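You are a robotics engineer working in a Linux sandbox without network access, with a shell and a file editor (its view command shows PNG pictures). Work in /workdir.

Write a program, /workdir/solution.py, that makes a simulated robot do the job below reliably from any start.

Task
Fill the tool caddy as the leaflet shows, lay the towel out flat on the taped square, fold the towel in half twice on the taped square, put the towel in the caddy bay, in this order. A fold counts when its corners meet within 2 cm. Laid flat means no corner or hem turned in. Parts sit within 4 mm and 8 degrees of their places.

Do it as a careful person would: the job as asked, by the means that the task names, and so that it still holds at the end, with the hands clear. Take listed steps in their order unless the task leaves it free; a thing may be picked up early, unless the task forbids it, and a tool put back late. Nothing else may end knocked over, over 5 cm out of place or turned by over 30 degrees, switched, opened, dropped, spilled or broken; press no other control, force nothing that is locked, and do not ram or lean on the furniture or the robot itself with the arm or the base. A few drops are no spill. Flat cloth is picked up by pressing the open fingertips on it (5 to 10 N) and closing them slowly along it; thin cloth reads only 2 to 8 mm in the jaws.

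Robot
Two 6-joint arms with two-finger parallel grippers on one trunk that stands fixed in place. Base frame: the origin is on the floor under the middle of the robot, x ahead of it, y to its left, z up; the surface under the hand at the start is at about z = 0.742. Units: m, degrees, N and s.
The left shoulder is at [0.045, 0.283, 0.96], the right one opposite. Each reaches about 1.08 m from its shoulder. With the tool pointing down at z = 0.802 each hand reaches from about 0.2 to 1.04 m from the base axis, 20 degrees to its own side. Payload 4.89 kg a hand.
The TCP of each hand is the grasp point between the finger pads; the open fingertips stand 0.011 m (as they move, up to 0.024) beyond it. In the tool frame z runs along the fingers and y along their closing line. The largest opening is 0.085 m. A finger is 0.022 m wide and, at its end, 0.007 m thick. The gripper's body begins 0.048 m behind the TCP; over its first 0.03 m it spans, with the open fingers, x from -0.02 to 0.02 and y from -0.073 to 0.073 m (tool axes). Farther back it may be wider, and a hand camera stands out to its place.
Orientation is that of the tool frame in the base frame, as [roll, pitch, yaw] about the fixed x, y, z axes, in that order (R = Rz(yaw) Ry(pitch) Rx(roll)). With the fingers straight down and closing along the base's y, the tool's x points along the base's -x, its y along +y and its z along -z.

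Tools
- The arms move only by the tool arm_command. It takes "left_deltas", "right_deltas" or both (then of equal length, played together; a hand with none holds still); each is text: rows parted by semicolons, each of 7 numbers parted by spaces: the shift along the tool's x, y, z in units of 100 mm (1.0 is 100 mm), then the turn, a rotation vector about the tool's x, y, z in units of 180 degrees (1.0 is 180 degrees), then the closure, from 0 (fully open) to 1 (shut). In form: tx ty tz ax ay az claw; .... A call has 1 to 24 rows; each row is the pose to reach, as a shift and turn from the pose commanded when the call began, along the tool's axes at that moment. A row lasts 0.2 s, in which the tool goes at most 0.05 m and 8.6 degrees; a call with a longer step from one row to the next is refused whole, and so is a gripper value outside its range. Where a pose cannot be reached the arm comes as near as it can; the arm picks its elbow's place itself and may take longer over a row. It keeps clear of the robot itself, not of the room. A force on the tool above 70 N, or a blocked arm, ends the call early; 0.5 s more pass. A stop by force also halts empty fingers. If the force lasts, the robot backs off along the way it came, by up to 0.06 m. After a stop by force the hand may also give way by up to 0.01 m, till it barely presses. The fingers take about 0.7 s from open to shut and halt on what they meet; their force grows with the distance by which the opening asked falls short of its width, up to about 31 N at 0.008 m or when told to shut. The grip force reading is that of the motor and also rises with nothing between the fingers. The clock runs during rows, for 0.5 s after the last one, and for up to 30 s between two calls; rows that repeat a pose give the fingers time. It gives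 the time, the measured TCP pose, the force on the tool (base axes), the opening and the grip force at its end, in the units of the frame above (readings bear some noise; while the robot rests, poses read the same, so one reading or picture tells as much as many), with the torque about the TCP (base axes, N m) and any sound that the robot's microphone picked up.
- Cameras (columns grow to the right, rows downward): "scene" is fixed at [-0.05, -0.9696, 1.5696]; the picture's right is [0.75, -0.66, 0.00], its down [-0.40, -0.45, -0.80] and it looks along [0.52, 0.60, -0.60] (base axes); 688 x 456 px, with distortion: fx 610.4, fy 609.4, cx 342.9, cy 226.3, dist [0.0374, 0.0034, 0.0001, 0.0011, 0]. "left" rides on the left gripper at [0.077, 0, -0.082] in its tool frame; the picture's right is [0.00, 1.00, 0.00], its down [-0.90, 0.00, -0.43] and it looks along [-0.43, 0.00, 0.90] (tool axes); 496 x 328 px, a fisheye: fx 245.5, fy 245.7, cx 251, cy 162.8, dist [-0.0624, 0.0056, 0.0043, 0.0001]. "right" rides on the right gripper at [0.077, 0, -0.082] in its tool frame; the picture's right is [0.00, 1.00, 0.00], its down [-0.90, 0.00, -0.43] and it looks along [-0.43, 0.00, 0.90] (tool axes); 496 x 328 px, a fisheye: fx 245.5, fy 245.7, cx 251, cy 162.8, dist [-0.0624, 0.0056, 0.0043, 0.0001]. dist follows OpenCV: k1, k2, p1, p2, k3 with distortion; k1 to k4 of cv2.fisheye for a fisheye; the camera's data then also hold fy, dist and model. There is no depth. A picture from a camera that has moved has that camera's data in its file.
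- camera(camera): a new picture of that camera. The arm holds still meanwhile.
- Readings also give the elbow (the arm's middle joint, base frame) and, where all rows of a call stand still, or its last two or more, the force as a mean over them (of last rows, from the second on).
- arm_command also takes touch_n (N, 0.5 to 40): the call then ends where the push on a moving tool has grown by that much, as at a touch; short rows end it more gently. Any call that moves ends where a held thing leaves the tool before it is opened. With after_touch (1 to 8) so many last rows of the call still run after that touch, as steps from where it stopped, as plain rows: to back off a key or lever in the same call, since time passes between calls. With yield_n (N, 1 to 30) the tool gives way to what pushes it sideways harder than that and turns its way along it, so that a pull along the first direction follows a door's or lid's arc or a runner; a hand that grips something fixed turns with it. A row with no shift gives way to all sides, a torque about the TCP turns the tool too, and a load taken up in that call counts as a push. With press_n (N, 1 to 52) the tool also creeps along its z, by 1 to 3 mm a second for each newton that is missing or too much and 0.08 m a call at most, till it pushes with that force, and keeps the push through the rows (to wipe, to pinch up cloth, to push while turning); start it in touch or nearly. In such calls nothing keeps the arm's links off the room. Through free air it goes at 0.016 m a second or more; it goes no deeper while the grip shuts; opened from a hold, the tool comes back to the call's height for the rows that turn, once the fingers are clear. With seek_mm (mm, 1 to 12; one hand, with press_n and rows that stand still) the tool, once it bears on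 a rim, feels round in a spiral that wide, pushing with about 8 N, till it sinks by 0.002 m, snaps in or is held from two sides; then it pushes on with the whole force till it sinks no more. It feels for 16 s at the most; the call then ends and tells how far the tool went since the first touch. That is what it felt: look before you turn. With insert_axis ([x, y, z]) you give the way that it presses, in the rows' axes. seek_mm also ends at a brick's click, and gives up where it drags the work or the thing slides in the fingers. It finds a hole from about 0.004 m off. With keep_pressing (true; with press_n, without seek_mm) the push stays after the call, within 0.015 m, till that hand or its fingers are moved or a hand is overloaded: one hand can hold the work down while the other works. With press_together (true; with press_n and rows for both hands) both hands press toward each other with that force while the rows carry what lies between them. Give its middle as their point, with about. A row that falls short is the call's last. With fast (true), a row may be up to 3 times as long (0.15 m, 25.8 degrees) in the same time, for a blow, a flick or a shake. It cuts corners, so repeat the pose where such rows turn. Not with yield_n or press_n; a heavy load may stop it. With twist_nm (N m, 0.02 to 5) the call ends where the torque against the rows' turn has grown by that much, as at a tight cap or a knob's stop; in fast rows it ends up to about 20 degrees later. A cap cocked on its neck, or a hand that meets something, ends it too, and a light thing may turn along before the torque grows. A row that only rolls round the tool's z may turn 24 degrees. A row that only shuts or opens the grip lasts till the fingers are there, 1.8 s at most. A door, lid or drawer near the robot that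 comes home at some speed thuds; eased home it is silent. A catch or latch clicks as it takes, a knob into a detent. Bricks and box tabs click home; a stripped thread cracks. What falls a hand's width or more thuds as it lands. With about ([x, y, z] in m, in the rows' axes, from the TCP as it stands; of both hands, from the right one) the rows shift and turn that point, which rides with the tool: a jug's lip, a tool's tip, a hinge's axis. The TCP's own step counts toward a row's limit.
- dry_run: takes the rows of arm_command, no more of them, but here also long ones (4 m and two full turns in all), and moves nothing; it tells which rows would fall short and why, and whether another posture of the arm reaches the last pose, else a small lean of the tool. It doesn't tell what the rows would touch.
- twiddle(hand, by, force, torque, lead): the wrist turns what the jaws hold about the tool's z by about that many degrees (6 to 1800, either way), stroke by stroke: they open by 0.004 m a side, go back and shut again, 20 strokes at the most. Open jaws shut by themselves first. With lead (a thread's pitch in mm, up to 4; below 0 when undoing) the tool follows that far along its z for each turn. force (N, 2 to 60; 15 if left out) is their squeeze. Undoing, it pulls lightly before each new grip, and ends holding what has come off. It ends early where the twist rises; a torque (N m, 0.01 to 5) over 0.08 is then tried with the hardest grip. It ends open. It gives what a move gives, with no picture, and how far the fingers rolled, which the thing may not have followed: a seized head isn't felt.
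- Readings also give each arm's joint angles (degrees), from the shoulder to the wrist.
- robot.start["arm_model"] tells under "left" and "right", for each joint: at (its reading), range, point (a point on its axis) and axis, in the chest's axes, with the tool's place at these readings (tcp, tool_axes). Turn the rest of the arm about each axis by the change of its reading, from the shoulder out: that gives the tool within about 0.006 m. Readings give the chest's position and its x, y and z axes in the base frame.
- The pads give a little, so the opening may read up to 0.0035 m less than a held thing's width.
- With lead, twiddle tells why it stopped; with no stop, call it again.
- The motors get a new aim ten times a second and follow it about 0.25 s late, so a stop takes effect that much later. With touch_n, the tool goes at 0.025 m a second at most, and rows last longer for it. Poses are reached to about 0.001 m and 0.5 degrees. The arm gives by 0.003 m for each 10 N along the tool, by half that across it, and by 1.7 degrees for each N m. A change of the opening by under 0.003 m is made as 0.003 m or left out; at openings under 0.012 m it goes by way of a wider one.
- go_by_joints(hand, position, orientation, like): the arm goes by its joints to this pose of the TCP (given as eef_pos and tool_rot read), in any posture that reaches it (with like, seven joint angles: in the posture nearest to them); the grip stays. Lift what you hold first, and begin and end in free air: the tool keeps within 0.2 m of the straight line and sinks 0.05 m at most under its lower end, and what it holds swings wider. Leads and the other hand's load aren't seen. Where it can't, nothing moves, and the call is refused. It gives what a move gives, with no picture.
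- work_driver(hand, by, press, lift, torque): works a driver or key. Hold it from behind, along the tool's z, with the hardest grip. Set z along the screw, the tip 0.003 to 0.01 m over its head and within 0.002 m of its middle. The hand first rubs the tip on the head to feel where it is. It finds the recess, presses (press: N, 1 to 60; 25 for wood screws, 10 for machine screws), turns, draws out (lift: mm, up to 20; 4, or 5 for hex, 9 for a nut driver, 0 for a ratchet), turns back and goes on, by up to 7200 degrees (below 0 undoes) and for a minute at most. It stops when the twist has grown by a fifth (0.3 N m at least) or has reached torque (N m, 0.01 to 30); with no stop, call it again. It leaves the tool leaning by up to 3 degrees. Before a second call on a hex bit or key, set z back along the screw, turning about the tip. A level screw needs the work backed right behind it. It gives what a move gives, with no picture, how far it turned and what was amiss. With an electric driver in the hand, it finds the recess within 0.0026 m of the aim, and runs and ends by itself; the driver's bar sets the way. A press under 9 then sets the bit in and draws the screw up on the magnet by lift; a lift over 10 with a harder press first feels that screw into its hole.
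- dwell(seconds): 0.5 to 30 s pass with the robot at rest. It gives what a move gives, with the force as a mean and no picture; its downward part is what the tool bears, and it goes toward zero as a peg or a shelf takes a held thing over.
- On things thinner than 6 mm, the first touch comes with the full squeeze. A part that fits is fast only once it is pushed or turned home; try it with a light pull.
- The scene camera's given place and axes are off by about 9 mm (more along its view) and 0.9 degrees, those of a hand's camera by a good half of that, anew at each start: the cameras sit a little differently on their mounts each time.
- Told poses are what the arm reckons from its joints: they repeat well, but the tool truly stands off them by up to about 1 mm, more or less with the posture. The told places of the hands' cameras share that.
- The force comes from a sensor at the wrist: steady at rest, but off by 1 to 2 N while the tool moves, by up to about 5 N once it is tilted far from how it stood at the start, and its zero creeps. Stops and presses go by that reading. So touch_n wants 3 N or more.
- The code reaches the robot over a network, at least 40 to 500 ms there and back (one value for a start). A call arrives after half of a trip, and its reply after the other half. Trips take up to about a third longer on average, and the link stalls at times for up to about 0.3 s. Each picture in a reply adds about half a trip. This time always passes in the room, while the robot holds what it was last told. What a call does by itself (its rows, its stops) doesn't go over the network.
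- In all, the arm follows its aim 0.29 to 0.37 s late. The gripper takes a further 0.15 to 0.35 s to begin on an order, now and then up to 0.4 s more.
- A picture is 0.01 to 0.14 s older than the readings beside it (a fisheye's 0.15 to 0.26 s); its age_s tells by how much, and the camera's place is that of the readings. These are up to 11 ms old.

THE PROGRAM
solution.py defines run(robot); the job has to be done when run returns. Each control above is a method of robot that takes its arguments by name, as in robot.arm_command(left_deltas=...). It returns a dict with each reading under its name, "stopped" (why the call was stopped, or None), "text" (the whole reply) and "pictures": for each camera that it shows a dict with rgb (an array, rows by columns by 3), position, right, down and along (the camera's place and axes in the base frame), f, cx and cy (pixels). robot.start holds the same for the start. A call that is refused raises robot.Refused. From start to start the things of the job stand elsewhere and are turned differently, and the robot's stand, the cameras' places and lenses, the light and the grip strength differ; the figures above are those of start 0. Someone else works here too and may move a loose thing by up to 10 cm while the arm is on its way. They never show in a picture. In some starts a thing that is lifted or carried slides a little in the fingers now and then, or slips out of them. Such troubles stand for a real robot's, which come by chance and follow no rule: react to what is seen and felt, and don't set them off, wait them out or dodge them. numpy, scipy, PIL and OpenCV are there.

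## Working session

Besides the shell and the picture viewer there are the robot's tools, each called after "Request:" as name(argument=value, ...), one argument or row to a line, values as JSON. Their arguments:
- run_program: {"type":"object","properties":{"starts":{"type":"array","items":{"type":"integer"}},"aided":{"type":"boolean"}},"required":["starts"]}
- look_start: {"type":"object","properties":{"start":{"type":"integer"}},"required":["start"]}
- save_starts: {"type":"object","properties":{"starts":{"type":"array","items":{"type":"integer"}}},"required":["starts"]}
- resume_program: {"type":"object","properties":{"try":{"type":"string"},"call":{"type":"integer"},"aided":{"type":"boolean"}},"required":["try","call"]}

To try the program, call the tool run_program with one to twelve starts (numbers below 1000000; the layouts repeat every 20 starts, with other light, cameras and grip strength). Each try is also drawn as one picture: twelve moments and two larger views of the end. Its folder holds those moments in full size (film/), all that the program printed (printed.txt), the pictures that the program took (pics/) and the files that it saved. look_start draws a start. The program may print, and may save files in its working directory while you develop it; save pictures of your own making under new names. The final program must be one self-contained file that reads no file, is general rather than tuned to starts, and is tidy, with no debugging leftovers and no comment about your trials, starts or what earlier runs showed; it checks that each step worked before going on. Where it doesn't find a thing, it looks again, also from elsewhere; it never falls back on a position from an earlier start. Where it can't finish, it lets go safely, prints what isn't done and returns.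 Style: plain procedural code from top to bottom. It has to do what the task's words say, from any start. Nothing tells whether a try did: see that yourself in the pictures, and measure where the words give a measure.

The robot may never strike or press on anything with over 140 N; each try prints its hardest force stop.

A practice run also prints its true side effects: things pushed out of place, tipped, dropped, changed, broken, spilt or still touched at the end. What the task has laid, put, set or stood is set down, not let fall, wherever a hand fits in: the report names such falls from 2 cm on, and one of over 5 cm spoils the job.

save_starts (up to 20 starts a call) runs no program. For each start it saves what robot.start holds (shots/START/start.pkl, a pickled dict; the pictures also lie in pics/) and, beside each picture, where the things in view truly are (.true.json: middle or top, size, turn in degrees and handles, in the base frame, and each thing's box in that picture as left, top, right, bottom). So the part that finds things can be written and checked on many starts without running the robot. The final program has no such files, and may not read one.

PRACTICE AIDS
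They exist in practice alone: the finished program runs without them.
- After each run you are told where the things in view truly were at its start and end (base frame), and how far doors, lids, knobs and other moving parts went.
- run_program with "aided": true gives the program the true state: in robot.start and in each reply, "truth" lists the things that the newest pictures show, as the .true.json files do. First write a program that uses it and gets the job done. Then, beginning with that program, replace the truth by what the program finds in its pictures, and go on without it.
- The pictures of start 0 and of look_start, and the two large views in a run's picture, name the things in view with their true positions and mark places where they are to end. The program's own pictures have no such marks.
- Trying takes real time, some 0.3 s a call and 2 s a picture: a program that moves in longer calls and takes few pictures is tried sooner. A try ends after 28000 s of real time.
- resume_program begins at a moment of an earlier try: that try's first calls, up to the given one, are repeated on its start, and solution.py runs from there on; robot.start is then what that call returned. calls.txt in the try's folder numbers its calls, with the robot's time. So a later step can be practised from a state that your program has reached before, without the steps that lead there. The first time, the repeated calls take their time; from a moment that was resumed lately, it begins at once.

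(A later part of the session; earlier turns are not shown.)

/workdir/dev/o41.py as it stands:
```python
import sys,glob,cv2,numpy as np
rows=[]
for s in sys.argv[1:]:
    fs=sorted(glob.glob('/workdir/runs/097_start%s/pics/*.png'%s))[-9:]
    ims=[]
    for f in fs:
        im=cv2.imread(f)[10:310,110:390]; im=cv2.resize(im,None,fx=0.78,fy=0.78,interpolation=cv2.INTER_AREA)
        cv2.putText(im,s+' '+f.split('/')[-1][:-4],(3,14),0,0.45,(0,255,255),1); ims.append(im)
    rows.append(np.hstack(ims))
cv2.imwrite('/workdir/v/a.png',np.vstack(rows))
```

Request:
run_program(
  starts=[716,717,718,719,720,721,722,723,724,725],
  aided=false,
)

```text
start 716: the program ran to its end; ended at 406 s after 234 calls; force stops 0; side effects: none; picture: runs/098_start716/film.png
truly, at the start (base frame, m): tool caddy middle [0.556, -0.236, 0.756], turned -92.0 degrees; agate mortar middle [0.427, -0.425, 0.761], turned -90.0 degrees; brass sieve middle [0.5, -0.425, 0.76], turned -90.0 degrees; agate pestle middle [0.558, -0.425, 0.783], turned -90.0 degrees; powder brush middle [0.609, -0.425, 0.797], turned -90.0 degrees; micro spatula middle [0.66, -0.425, 0.802], turned -90.0 degrees; towel middle [0.538, 0.105, 0.761], its own corners [[0.503, 0.056, 0.743], [0.475, 0.144, 0.763], [0.528, 0.254, 0.743], [0.649, 0.052, 0.743]], 31% lying open; taped square top [0.6, 0.16, 0.742], turned -90.0 degrees; caddy bay top [0.52, -0.235, 0.746], turned -92.0 degrees; white drying tray middle [0.54, -0.425, 0.754], turned -90.0 degrees; grinding kit leaflet middle [0.88, -0.246, 0.875], turned -75.0 degrees
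truly, at the end (base frame, m): tool caddy middle [0.557, -0.237, 0.756], turned -92.0 degrees; agate mortar middle [0.675, -0.151, 0.775], turned -2.0 degrees; brass sieve middle [0.672, -0.218, 0.776], turned -1.0 degrees; agate pestle middle [0.671, -0.271, 0.785], turned -2.0 degrees; powder brush middle [0.669, -0.31, 0.799], turned -2.0 degrees; micro spatula middle [0.668, -0.346, 0.804], turned -92.0 degrees; towel middle [0.518, -0.234, 0.752], its own corners [[0.582, -0.311, 0.76], [0.581, -0.318, 0.747], [0.595, -0.31, 0.747], [0.601, -0.304, 0.756]], 25% lying open; taped square top [0.6, 0.16, 0.742], turned -90.0 degrees; caddy bay top [0.52, -0.235, 0.746], turned -92.0 degrees; white drying tray middle [0.54, -0.426, 0.754], turned -90.0 degrees; grinding kit leaflet middle [0.88, -0.246, 0.875], turned -75.0 degrees
The caddy is filled, and the towel lies in its bay, folded twice.

start 717: the program ran to its end; ended at 445 s after 226 calls; force stops 0; side effects: none; picture: runs/098_start717/film.png
truly, at the start (base frame, m): tool caddy middle [0.656, -0.13, 0.756], turned -86.0 degrees; agate mortar middle [0.527, -0.325, 0.761], turned -90.0 degrees; brass sieve middle [0.6, -0.325, 0.76], turned -90.0 degrees; agate pestle middle [0.658, -0.325, 0.783], turned -90.0 degrees; powder brush middle [0.709, -0.325, 0.797], turned -90.0 degrees; micro spatula middle [0.76, -0.325, 0.802], turned -90.0 degrees; towel middle [0.584, 0.196, 0.758], its own corners [[0.53, 0.137, 0.743], [0.538, 0.246, 0.762], [0.601, 0.358, 0.743], [0.66, 0.127, 0.743]], 32% lying open; taped square top [0.7, 0.26, 0.742], turned -90.0 degrees; caddy bay top [0.62, -0.132, 0.746], turned -86.0 degrees; white drying tray middle [0.64, -0.325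, 0.754], turned -90.0 degrees
truly, at the end (base frame, m): tool caddy middle [0.656, -0.13, 0.756], turned -86.0 degrees; agate mortar middle [0.765, -0.032, 0.775], turned 4.0 degrees; brass sieve middle [0.769, -0.101, 0.776], turned 4.0 degrees; agate pestle middle [0.773, -0.152, 0.785], turned 4.0 degrees; powder brush middle [0.775, -0.191, 0.799], turned 18.0 degrees; micro spatula middle [0.777, -0.227, 0.804], turned -86.0 degrees; towel middle [0.624, -0.134, 0.752], its own corners [[0.691, -0.216, 0.751], [0.694, -0.211, 0.747], [0.705, -0.21, 0.749], [0.694, -0.214, 0.75]], 25% lying open; taped square top [0.7, 0.26, 0.742], turned -90.0 degrees; caddy bay top [0.62, -0.132, 0.746], turned -86.0 degrees; white drying tray middle [0.64, -0.325, 0.754], turned -90.0 degrees; grinding kit leaflet middle [0.998, -0.183, 0.875], turned -104.0 degrees
The caddy is filled, and the towel lies in its bay, folded twice.

start 718: the program ran to its end; ended at 421 s after 225 calls; force stops 0; side effects: none; picture: runs/098_start718/film.png
truly, at the start (base frame, m): tool caddy middle [0.602, -0.076, 0.756], turned -89.0 degrees; agate mortar middle [0.48, -0.279, 0.761], turned -91.0 degrees; brass sieve middle [0.553, -0.28, 0.76], turned -91.0 degrees; agate pestle middle [0.611, -0.281, 0.783], turned -91.0 degrees; powder brush middle [0.662, -0.281, 0.797], turned -91.0 degrees; micro spatula middle [0.713, -0.282, 0.802], turned -91.0 degrees; towel middle [0.532, 0.276, 0.758], its own corners [[0.473, 0.215, 0.743], [0.475, 0.334, 0.756], [0.536, 0.431, 0.743], [0.63, 0.196, 0.743]], 33% lying open; taped square top [0.65, 0.31, 0.742], turned -90.0 degrees; caddy bay top [0.566, -0.077, 0.746], turned -89.0 degrees; white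 drying tray middle [0.593, -0.28, 0.754], turned -91.0 degrees; grinding kit leaflet middle [0.928, -0.083, 0.875], turned -99.0 degrees
truly, at the end (base frame, m): tool caddy middle [0.603, -0.076, 0.756], turned -89.0 degrees; agate mortar middle [0.716, 0.017, 0.775], turned 1.0 degrees; brass sieve middle [0.718, -0.051, 0.776], turned 2.0 degrees; agate pestle middle [0.719, -0.102, 0.785], turned 2.0 degrees; powder brush middle [0.72, -0.142, 0.799], turned 1.0 degrees; micro spatula middle [0.721, -0.178, 0.804], turned -88.0 degrees; towel middle [0.555, -0.084, 0.753], its own corners [[0.624, -0.156, 0.754], [0.615, -0.141, 0.747], [0.635, -0.16, 0.747], [0.636, -0.151, 0.752]], 25% lying open; taped square top [0.65, 0.31, 0.742], turned -90.0 degrees; caddy bay top [0.566, -0.077, 0.746], turned -89.0 degrees; white drying tray middle [0.594, -0.28, 0.754], turned -91.0 degrees; grinding kit leaflet middle [0.928, -0.083, 0.875], turned -99.0 degrees
The caddy is filled, and the towel lies in its bay, folded twice.

start 719: the program ran to its end; ended at 417 s after 231 calls; force stops 0; side effects: none; picture: runs/098_start719/film.png
truly, at the start (base frame, m): tool caddy middle [0.563, -0.135, 0.756], turned -90.0 degrees; agate mortar middle [0.477, -0.325, 0.761], turned -90.0 degrees; brass sieve middle [0.55, -0.325, 0.76], turned -90.0 degrees; agate pestle middle [0.608, -0.325, 0.783], turned -90.0 degrees; powder brush middle [0.659, -0.325, 0.797], turned -90.0 degrees; micro spatula middle [0.71, -0.325, 0.802], turned -90.0 degrees; towel middle [0.624, 0.205, 0.759], its own corners [[0.56, 0.149, 0.743], [0.554, 0.249, 0.76], [0.66, 0.366, 0.743], [0.717, 0.119, 0.743]], 35% lying open; taped square top [0.65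, 0.26, 0.742], turned -90.0 degrees; caddy bay top [0.527, -0.135, 0.746], turned -90.0 degrees; white drying tray middle [0.59, -0.325, 0.754], turned -90.0 degrees; grinding kit leaflet middle [0.923, -0.193, 0.875], turned -70.0 degrees
truly, at the end (base frame, m): tool caddy middle [0.563, -0.135, 0.756], turned -90.0 degrees; agate mortar middle [0.678, -0.045, 0.775], turned 0.0 degrees; brass sieve middle [0.678, -0.112, 0.776], turned 0.0 degrees; agate pestle middle [0.678, -0.164, 0.785], turned 0.0 degrees; powder brush middle [0.679, -0.203, 0.799], turned 0.0 degrees; micro spatula middle [0.679, -0.239, 0.804], turned -90.0 degrees; towel middle [0.519, -0.133, 0.755], its own corners [[0.59, -0.218, 0.752], [0.57, -0.214, 0.747], [0.589, -0.214, 0.747], [0.593, -0.215, 0.749]], 25% lying open; taped square top [0.65, 0.26, 0.742], turned -90.0 degrees; caddy bay top [0.527, -0.135, 0.746], turned -90.0 degrees; white drying tray middle [0.59, -0.325, 0.754], turned -90.0 degrees; grinding kit leaflet middle [0.923, -0.193, 0.875], turned -70.0 degrees
The caddy is filled, and the towel lies in its bay, folded twice.

start 720: the program ran to its end; ended at 464 s after 246 calls; force stops 0; side effects: none; picture: runs/098_start720/film.png
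truly, at the start (base frame, m): tool caddy middle [0.571, -0.225, 0.756], turned -93.0 degrees; agate mortar middle [0.483, -0.424, 0.761], turned -94.0 degrees; brass sieve middle [0.556, -0.428, 0.76], turned -94.0 degrees; agate pestle middle [0.613, -0.432, 0.783], turned -94.0 degrees; powder brush middle [0.664, -0.436, 0.797], turned -94.0 degrees; micro spatula middle [0.715, -0.439, 0.802], turned -94.0 degrees; towel middle [0.616, 0.095, 0.76], its own corners [[0.59, 0.02, 0.743], [0.549, 0.111, 0.743], [0.603, 0.226, 0.743], [0.725, 0.074, 0.743]], 30% lying open; taped square top [0.65, 0.16, 0.742], turned -90.0 degrees; caddy bay top [0.534, -0.223, 0.746], turned -93.0 degrees; white drying tray middle [0.595, -0.431, 0.754], turned -94.0 degrees; grinding kit leaflet middle [0.891, -0.361, 0.875], turned -95.0 degrees
truly, at the end (base frame, m): tool caddy middle [0.571, -0.225, 0.756], turned -92.0 degrees; agate mortar middle [0.689, -0.14, 0.775], turned -2.0 degrees; brass sieve middle [0.686, -0.208, 0.776], turned -2.0 degrees; agate pestle middle [0.684, -0.259, 0.785], turned -2.0 degrees; powder brush middle [0.682, -0.299, 0.799], turned -2.0 degrees; micro spatula middle [0.681, -0.335, 0.804], turned -93.0 degrees; towel middle [0.524, -0.218, 0.755], its own corners [[0.591, -0.301, 0.752], [0.597, -0.295, 0.747], [0.607, -0.279, 0.748], [0.595, -0.3, 0.75]], 25% lying open; taped square top [0.65, 0.16, 0.742], turned -90.0 degrees; caddy bay top [0.534, -0.223, 0.746], turned -92.0 degrees; white drying tray middle [0.595, -0.431, 0.754], turned -94.0 degrees; grinding kit leaflet middle [0.891, -0.361, 0.875], turned -95.0 degrees
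The caddy is filled, and the towel lies in its bay, folded twice.

start 721: the program ran to its end; ended at 436 s after 228 calls; force stops 0; side effects: none; picture: runs/098_start721/film.png
truly, at the start (base frame, m): tool caddy middle [0.624, -0.077, 0.756], turned -93.0 degrees; agate mortar middle [0.478, -0.285, 0.761], turned -90.0 degrees; brass sieve middle [0.551, -0.286, 0.76], turned -90.0 degrees; agate pestle middle [0.609, -0.286, 0.783], turned -90.0 degrees; powder brush middle [0.66, -0.286, 0.797], turned -90.0 degrees; micro spatula middle [0.711, -0.286, 0.802], turned -90.0 degrees; towel middle [0.535, 0.241, 0.759], its own corners [[0.491, 0.153, 0.743], [0.51, 0.292, 0.751], [0.501, 0.405, 0.743], [0.678, 0.206, 0.743]], 36% lying open; taped square top [0.65, 0.31, 0.742], turned -90.0 degrees; caddy bay top [0.588, -0.075, 0.746], turned -93.0 degrees; white drying tray middle [0.591, -0.286, 0.754], turned -90.0 degrees; grinding kit leaflet middle [0.919, -0.189, 0.875], turned -88.0 degrees
truly, at the end (base frame, m): tool caddy middle [0.625, -0.077, 0.756], turned -93.0 degrees; agate mortar middle [0.745, 0.005, 0.775], turned -15.0 degrees; brass sieve middle [0.741, -0.062, 0.776], turned -3.0 degrees; agate pestle middle [0.738, -0.114, 0.785], turned -3.0 degrees; powder brush middle [0.736, -0.153, 0.799], turned -2.0 degrees; micro spatula middle [0.733, -0.19, 0.804], turned -93.0 degrees; towel middle [0.589, -0.074, 0.752], its own corners [[0.662, -0.156, 0.753], [0.652, -0.162, 0.747], [0.663, -0.156, 0.749], [0.665, -0.152, 0.75]], 25% lying open; taped square top [0.65, 0.31, 0.742], turned -90.0 degrees; caddy bay top [0.588, -0.075, 0.746], turned -93.0 degrees; white drying tray middle [0.591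, -0.286, 0.754], turned -90.0 degrees; grinding kit leaflet middle [0.919, -0.189, 0.875], turned -88.0 degrees
The caddy is filled, and the towel lies in its bay, folded twice.

start 722: the program ran to its end; ended at 467 s after 263 calls; force stops 0; side effects: none; picture: runs/098_start722/film.png
truly, at the start (base frame, m): tool caddy middle [0.447, -0.068, 0.756], turned -161.0 degrees; agate mortar middle [0.327, -0.325, 0.761], turned -90.0 degrees; brass sieve middle [0.4, -0.325, 0.76], turned -90.0 degrees; agate pestle middle [0.458, -0.325, 0.783], turned -90.0 degrees; powder brush middle [0.509, -0.325, 0.797], turned -90.0 degrees; micro spatula middle [0.56, -0.325, 0.802], turned -90.0 degrees; towel middle [0.4, 0.183, 0.759], its own corners [[0.331, 0.112, 0.743], [0.33, 0.197, 0.762], [0.423, 0.341, 0.743], [0.489, 0.111, 0.764]], 33% lying open; taped square top [0.5, 0.26, 0.742], turned -90.0 degrees; caddy bay top [0.435, -0.034, 0.746], turned -161.0 degrees; grinding kit leaflet middle [0.755, -0.2, 0.875], turned -98.0 degrees; white drying tray middle [0.44, -0.325, 0.754], turned -90.0 degrees
truly, at the end (base frame, m): tool caddy middle [0.449, -0.067, 0.756], turned -160.0 degrees; agate mortar middle [0.572, -0.145, 0.775], turned -69.0 degrees; brass sieve middle [0.509, -0.169, 0.776], turned -55.0 degrees; agate pestle middle [0.459, -0.186, 0.785], turned -70.0 degrees; powder brush middle [0.422, -0.199, 0.799], turned -67.0 degrees; micro spatula middle [0.388, -0.211, 0.804], turned -160.0 degrees; towel middle [0.446, -0.03, 0.753], its own corners [[0.544, -0.081, 0.755], [0.538, -0.081, 0.747], [0.547, -0.075, 0.747], [0.546, -0.076, 0.749]], 25% lying open; taped square top [0.5, 0.26, 0.742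], turned -90.0 degrees; caddy bay top [0.437, -0.033, 0.746], turned -160.0 degrees; white drying tray middle [0.44, -0.325, 0.754], turned -90.0 degrees; grinding kit leaflet middle [0.755, -0.2, 0.875], turned -98.0 degrees
The caddy is filled, and the towel lies in its bay, folded twice.

start 723: the program ran to its end; ended at 399 s after 228 calls; force stops 0; side effects: none; picture: runs/098_start723/film.png
truly, at the start (base frame, m): tool caddy middle [0.522, -0.098, 0.756], turned 178.0 degrees; agate mortar middle [0.377, -0.325, 0.761], turned -90.0 degrees; brass sieve middle [0.45, -0.325, 0.76], turned -90.0 degrees; agate pestle middle [0.508, -0.325, 0.783], turned -90.0 degrees; powder brush middle [0.559, -0.325, 0.797], turned -90.0 degrees; micro spatula middle [0.61, -0.325, 0.802], turned -90.0 degrees; towel middle [0.438, 0.155, 0.758], its own corners [[0.396, 0.101, 0.743], [0.373, 0.196, 0.757], [0.438, 0.306, 0.743], [0.537, 0.076, 0.743]], 32% lying open; taped square top [0.55, 0.26, 0.742], turned -90.0 degrees; caddy bay top [0.524, -0.062, 0.746], turned 178.0 degrees; grinding kit leaflet middle [0.825, -0.132, 0.875], turned -96.0 degrees; white drying tray middle [0.49, -0.325, 0.754], turned -90.0 degrees
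truly, at the end (base frame, m): tool caddy middle [0.522, -0.098, 0.756], turned 178.0 degrees; agate mortar middle [0.607, -0.216, 0.775], turned -96.0 degrees; brass sieve middle [0.539, -0.214, 0.776], turned -92.0 degrees; agate pestle middle [0.488, -0.212, 0.785], turned -92.0 degrees; powder brush middle [0.448, -0.21, 0.799], turned -92.0 degrees; micro spatula middle [0.412, -0.208, 0.804], turned 177.0 degrees; towel middle [0.525, -0.065, 0.753], its own corners [[0.593, -0.15, 0.757], [0.564, -0.134, 0.747], [0.599, -0.14, 0.747], [0.597, -0.146, 0.748]], 25% lying open; taped square top [0.55, 0.26, 0.742], turned -90.0 degrees; caddy bay top [0.524, -0.062, 0.746], turned 178.0 degrees; grinding kit leaflet middle [0.825, -0.132, 0.875], turned -96.0 degrees; white drying tray middle [0.491, -0.325, 0.754], turned -90.0 degrees
The caddy is filled, and the towel lies in its bay, folded twice.

start 724: the program ran to its end; ended at 405 s after 230 calls; force stops 0; side effects: none; picture: runs/098_start724/film.png
truly, at the start (base frame, m): tool caddy middle [0.491, -0.206, 0.756], turned -103.0 degrees; agate mortar middle [0.377, -0.425, 0.761], turned -90.0 degrees; brass sieve middle [0.45, -0.425, 0.76], turned -90.0 degrees; agate pestle middle [0.508, -0.425, 0.783], turned -90.0 degrees; powder brush middle [0.559, -0.425, 0.797], turned -90.0 degrees; micro spatula middle [0.61, -0.425, 0.802], turned -90.0 degrees; towel middle [0.442, 0.036, 0.759], its own corners [[0.397, -0.03, 0.743], [0.421, 0.098, 0.753], [0.436, 0.19, 0.743], [0.553, -0.023, 0.743]], 32% lying open; taped square top [0.55, 0.16, 0.742], turned -90.0 degrees; caddy bay top [0.455, -0.198, 0.746], turned -103.0 degrees; white drying tray middle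 [0.49, -0.425, 0.754], turned -90.0 degrees; grinding kit leaflet middle [0.807, -0.232, 0.875], turned -91.0 degrees
truly, at the end (base frame, m): tool caddy middle [0.491, -0.206, 0.756], turned -103.0 degrees; agate mortar middle [0.623, -0.145, 0.775], turned -13.0 degrees; brass sieve middle [0.607, -0.21, 0.776], turned -13.0 degrees; agate pestle middle [0.596, -0.261, 0.785], turned -13.0 degrees; powder brush middle [0.587, -0.299, 0.799], turned -13.0 degrees; micro spatula middle [0.579, -0.334, 0.804], turned -103.0 degrees; towel middle [0.454, -0.198, 0.752], its own corners [[0.494, -0.288, 0.756], [0.495, -0.297, 0.747], [0.51, -0.297, 0.747], [0.514, -0.291, 0.756]], 26% lying open; taped square top [0.55, 0.16, 0.742], turned -90.0 degrees; caddy bay top [0.455, -0.198, 0.746], turned -103.0 degrees; white drying tray middle [0.49, -0.425, 0.754], turned -90.0 degrees; grinding kit leaflet middle [0.807, -0.232, 0.875], turned -91.0 degrees
The caddy is filled, and the towel lies in its bay, folded twice.

start 725: the program ran to its end; ended at 500 s after 230 calls; force stops 0; side effects: none; picture: runs/098_start725/film.png
truly, at the start (base frame, m): tool caddy middle [0.594, -0.176, 0.756], turned -94.0 degrees; agate mortar middle [0.485, -0.382, 0.761], turned -92.0 degrees; brass sieve middle [0.558, -0.384, 0.76], turned -92.0 degrees; agate pestle middle [0.616, -0.386, 0.783], turned -92.0 degrees; powder brush middle [0.667, -0.387, 0.797], turned -92.0 degrees; micro spatula middle [0.718, -0.389, 0.802], turned -92.0 degrees; towel middle [0.582, 0.112, 0.759], its own corners [[0.569, 0.025, 0.743], [0.506, 0.139, 0.769], [0.523, 0.265, 0.743], [0.676, 0.093, 0.743]], 33% lying open; taped square top [0.65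, 0.21, 0.742], turned -90.0 degrees; caddy bay top [0.557, -0.173, 0.746], turned -94.0 degrees; white drying tray middle [0.598, -0.385, 0.754], turned -92.0 degrees; grinding kit leaflet middle [0.917, -0.289, 0.875], turned -76.0 degrees
truly, at the end (base frame, m): tool caddy middle [0.591, -0.177, 0.756], turned -95.0 degrees; agate mortar middle [0.713, -0.096, 0.775], turned -5.0 degrees; brass sieve middle [0.708, -0.163, 0.776], turned -4.0 degrees; agate pestle middle [0.704, -0.216, 0.785], turned -5.0 degrees; powder brush middle [0.7, -0.255, 0.799], turned -4.0 degrees; micro spatula middle [0.698, -0.29, 0.804], turned -95.0 degrees; towel middle [0.557, -0.176, 0.755], its own corners [[0.634, -0.251, 0.75], [0.593, -0.245, 0.747], [0.635, -0.246, 0.747], [0.636, -0.246, 0.749]], 24% lying open; taped square top [0.65, 0.21, 0.742], turned -90.0 degrees; caddy bay top [0.555, -0.174, 0.746], turned -95.0 degrees; white drying tray middle [0.598, -0.386, 0.754], turned -92.0 degrees; grinding kit leaflet middle [0.917, -0.289, 0.875], turned -76.0 degrees
The caddy is filled, and the towel lies in its bay, folded twice.
```

```bash
cd /workdir; cat > dev/ends098.py <<'E'
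import numpy as np
E={716:[[0.582, -0.311, 0.76], [0.581, -0.318, 0.747], [0.595, -0.31, 0.747], [0.601, -0.304, 0.756]],
717:[[0.691, -0.216, 0.751], [0.694, -0.211, 0.747], [0.705, -0.21, 0.749], [0.694, -0.214, 0.75]],
718:[[0.624, -0.156, 0.754], [0.615, -0.141, 0.747], [0.635, -0.16, 0.747], [0.636, -0.151, 0.752]],
719:[[0.59, -0.218, 0.752], [0.57, -0.214, 0.747], [0.589, -0.214, 0.747], [0.593, -0.215, 0.749]],
720:[[0.591, -0.301, 0.752], [0.597, -0.295, 0.747], [0.607, -0.279, 0.748], [0.595, -0.3, 0.75]],
721:[[0.662, -0.156, 0.753], [0.652, -0.162, 0.747], [0.663, -0.156, 0.749], [0.665, -0.152, 0.75]],
722:[[0.544, -0.081, 0.755], [0.538, -0.081, 0.747], [0.547, -0.075, 0.747], [0.546, -0.076, 0.749]],
723:[[0.593, -0.15, 0.757], [0.564, -0.134, 0.747], [0.599, -0.14, 0.747], [0.597, -0.146, 0.748]],
724:[[0.494, -0.288, 0.756], [0.495, -0.297, 0.747], [0.51, -0.297, 0.747], [0.514, -0.291, 0.756]],
725:[[0.634, -0.251, 0.75], [0.593, -0.245, 0.747], [0.635, -0.246, 0.747], [0.636, -0.246, 0.749]]}
for s,K in E.items():
    K=np.array(K); print(s,'%.1f'%(1000*max(np.linalg.norm(a-b) for a in K for b in K)),[np.round(1000*(K[i]-K[1])).astype(int).tolist() for i in (2,3,0)])
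E
python3 dev/ends098.py; diff dev/prog_096.py solution.py; sed -i 's/097_start/098_start/' dev/o41.py; python3 dev/o41.py 716 718 719 720 723 724 725
```

```text
716 26.0 [[14, 8, 0], [20, 14, 9], [1, 7, 13]]
717 15.4 [[11, 1, 2], [0, -3, 3], [-3, -5, 4]]
718 27.6 [[20, -19, 0], [21, -10, 5], [9, -15, 7]]
719 23.1 [[19, 0, 0], [23, -1, 2], [20, -4, 5]]
720 27.5 [[10, 16, 1], [-2, -5, 3], [-6, -6, 5]]
721 16.7 [[11, 6, 2], [13, 10, 3], [10, 6, 6]]
722 10.8 [[9, 6, 0], [8, 5, 2], [6, 0, 8]]
723 35.5 [[35, -6, 0], [33, -12, 1], [29, -16, 10]]
724 21.9 [[15, 0, 0], [19, 6, 9], [-1, 9, 9]]
725 43.1 [[42, -1, 0], [43, -1, 2], [41, -6, 3]]
39c39
< STACK_BITE = 0.060                            # deep enough for the lowest of four layers, too short for it to pleat
---
> STACK_BITE = 0.061                            # deep enough for the lowest of four layers, too short for it to pleat
1272c1272
<     hem = hem + 0.0055 * heading(out + 90)
---
>     hem = hem + 0.006 * heading(out + 90)
1291c1291
<     radius = np.linalg.norm(corners[1] - corners[0]) / 2 - bite - 0.019 + gap(bot, "right")
---
>     radius = np.linalg.norm(corners[1] - corners[0]) / 2 - bite - 0.020 + gap(bot, "right")
```

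View /workdir/v/a.png

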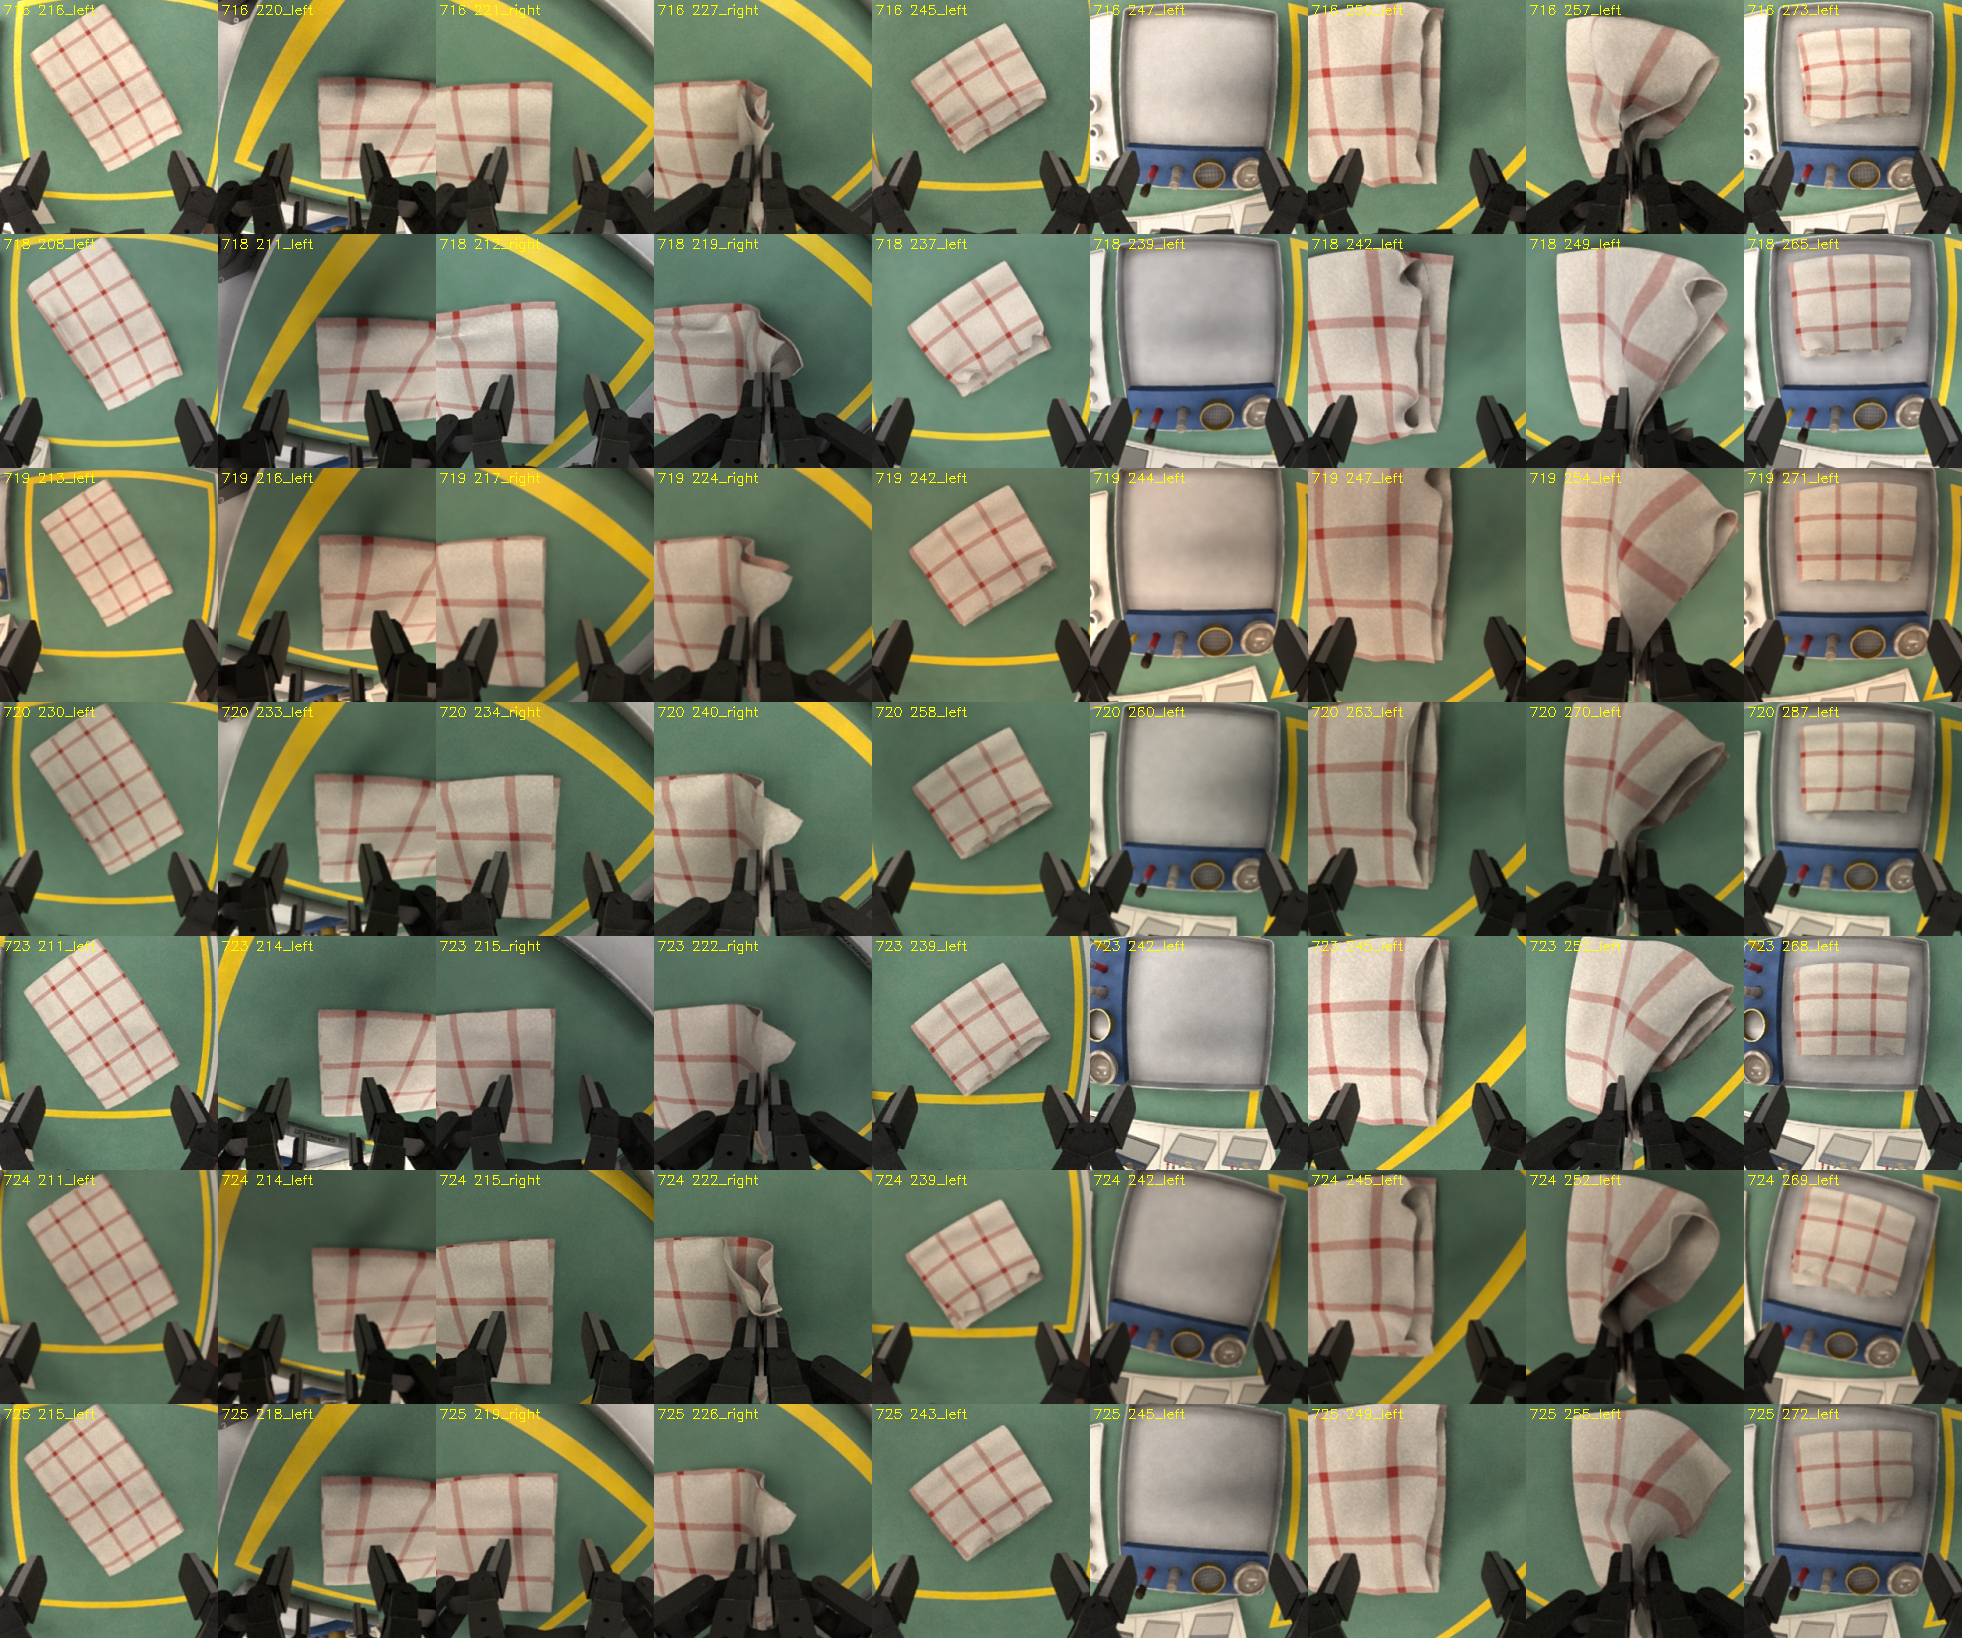

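```bash
cd /workdir; cp dev/prog_096.py solution.py; cp solution.py prog.py; cmp solution.py runs/096_start692/solution.py && echo "identical to the file of run 096"; python3 -c "import solution; print(callable(solution.run))"; grep -nE "open\(|pickle|truth|imread|imwrite" solution.py
```

```text
identical to the file of run 096
True
```

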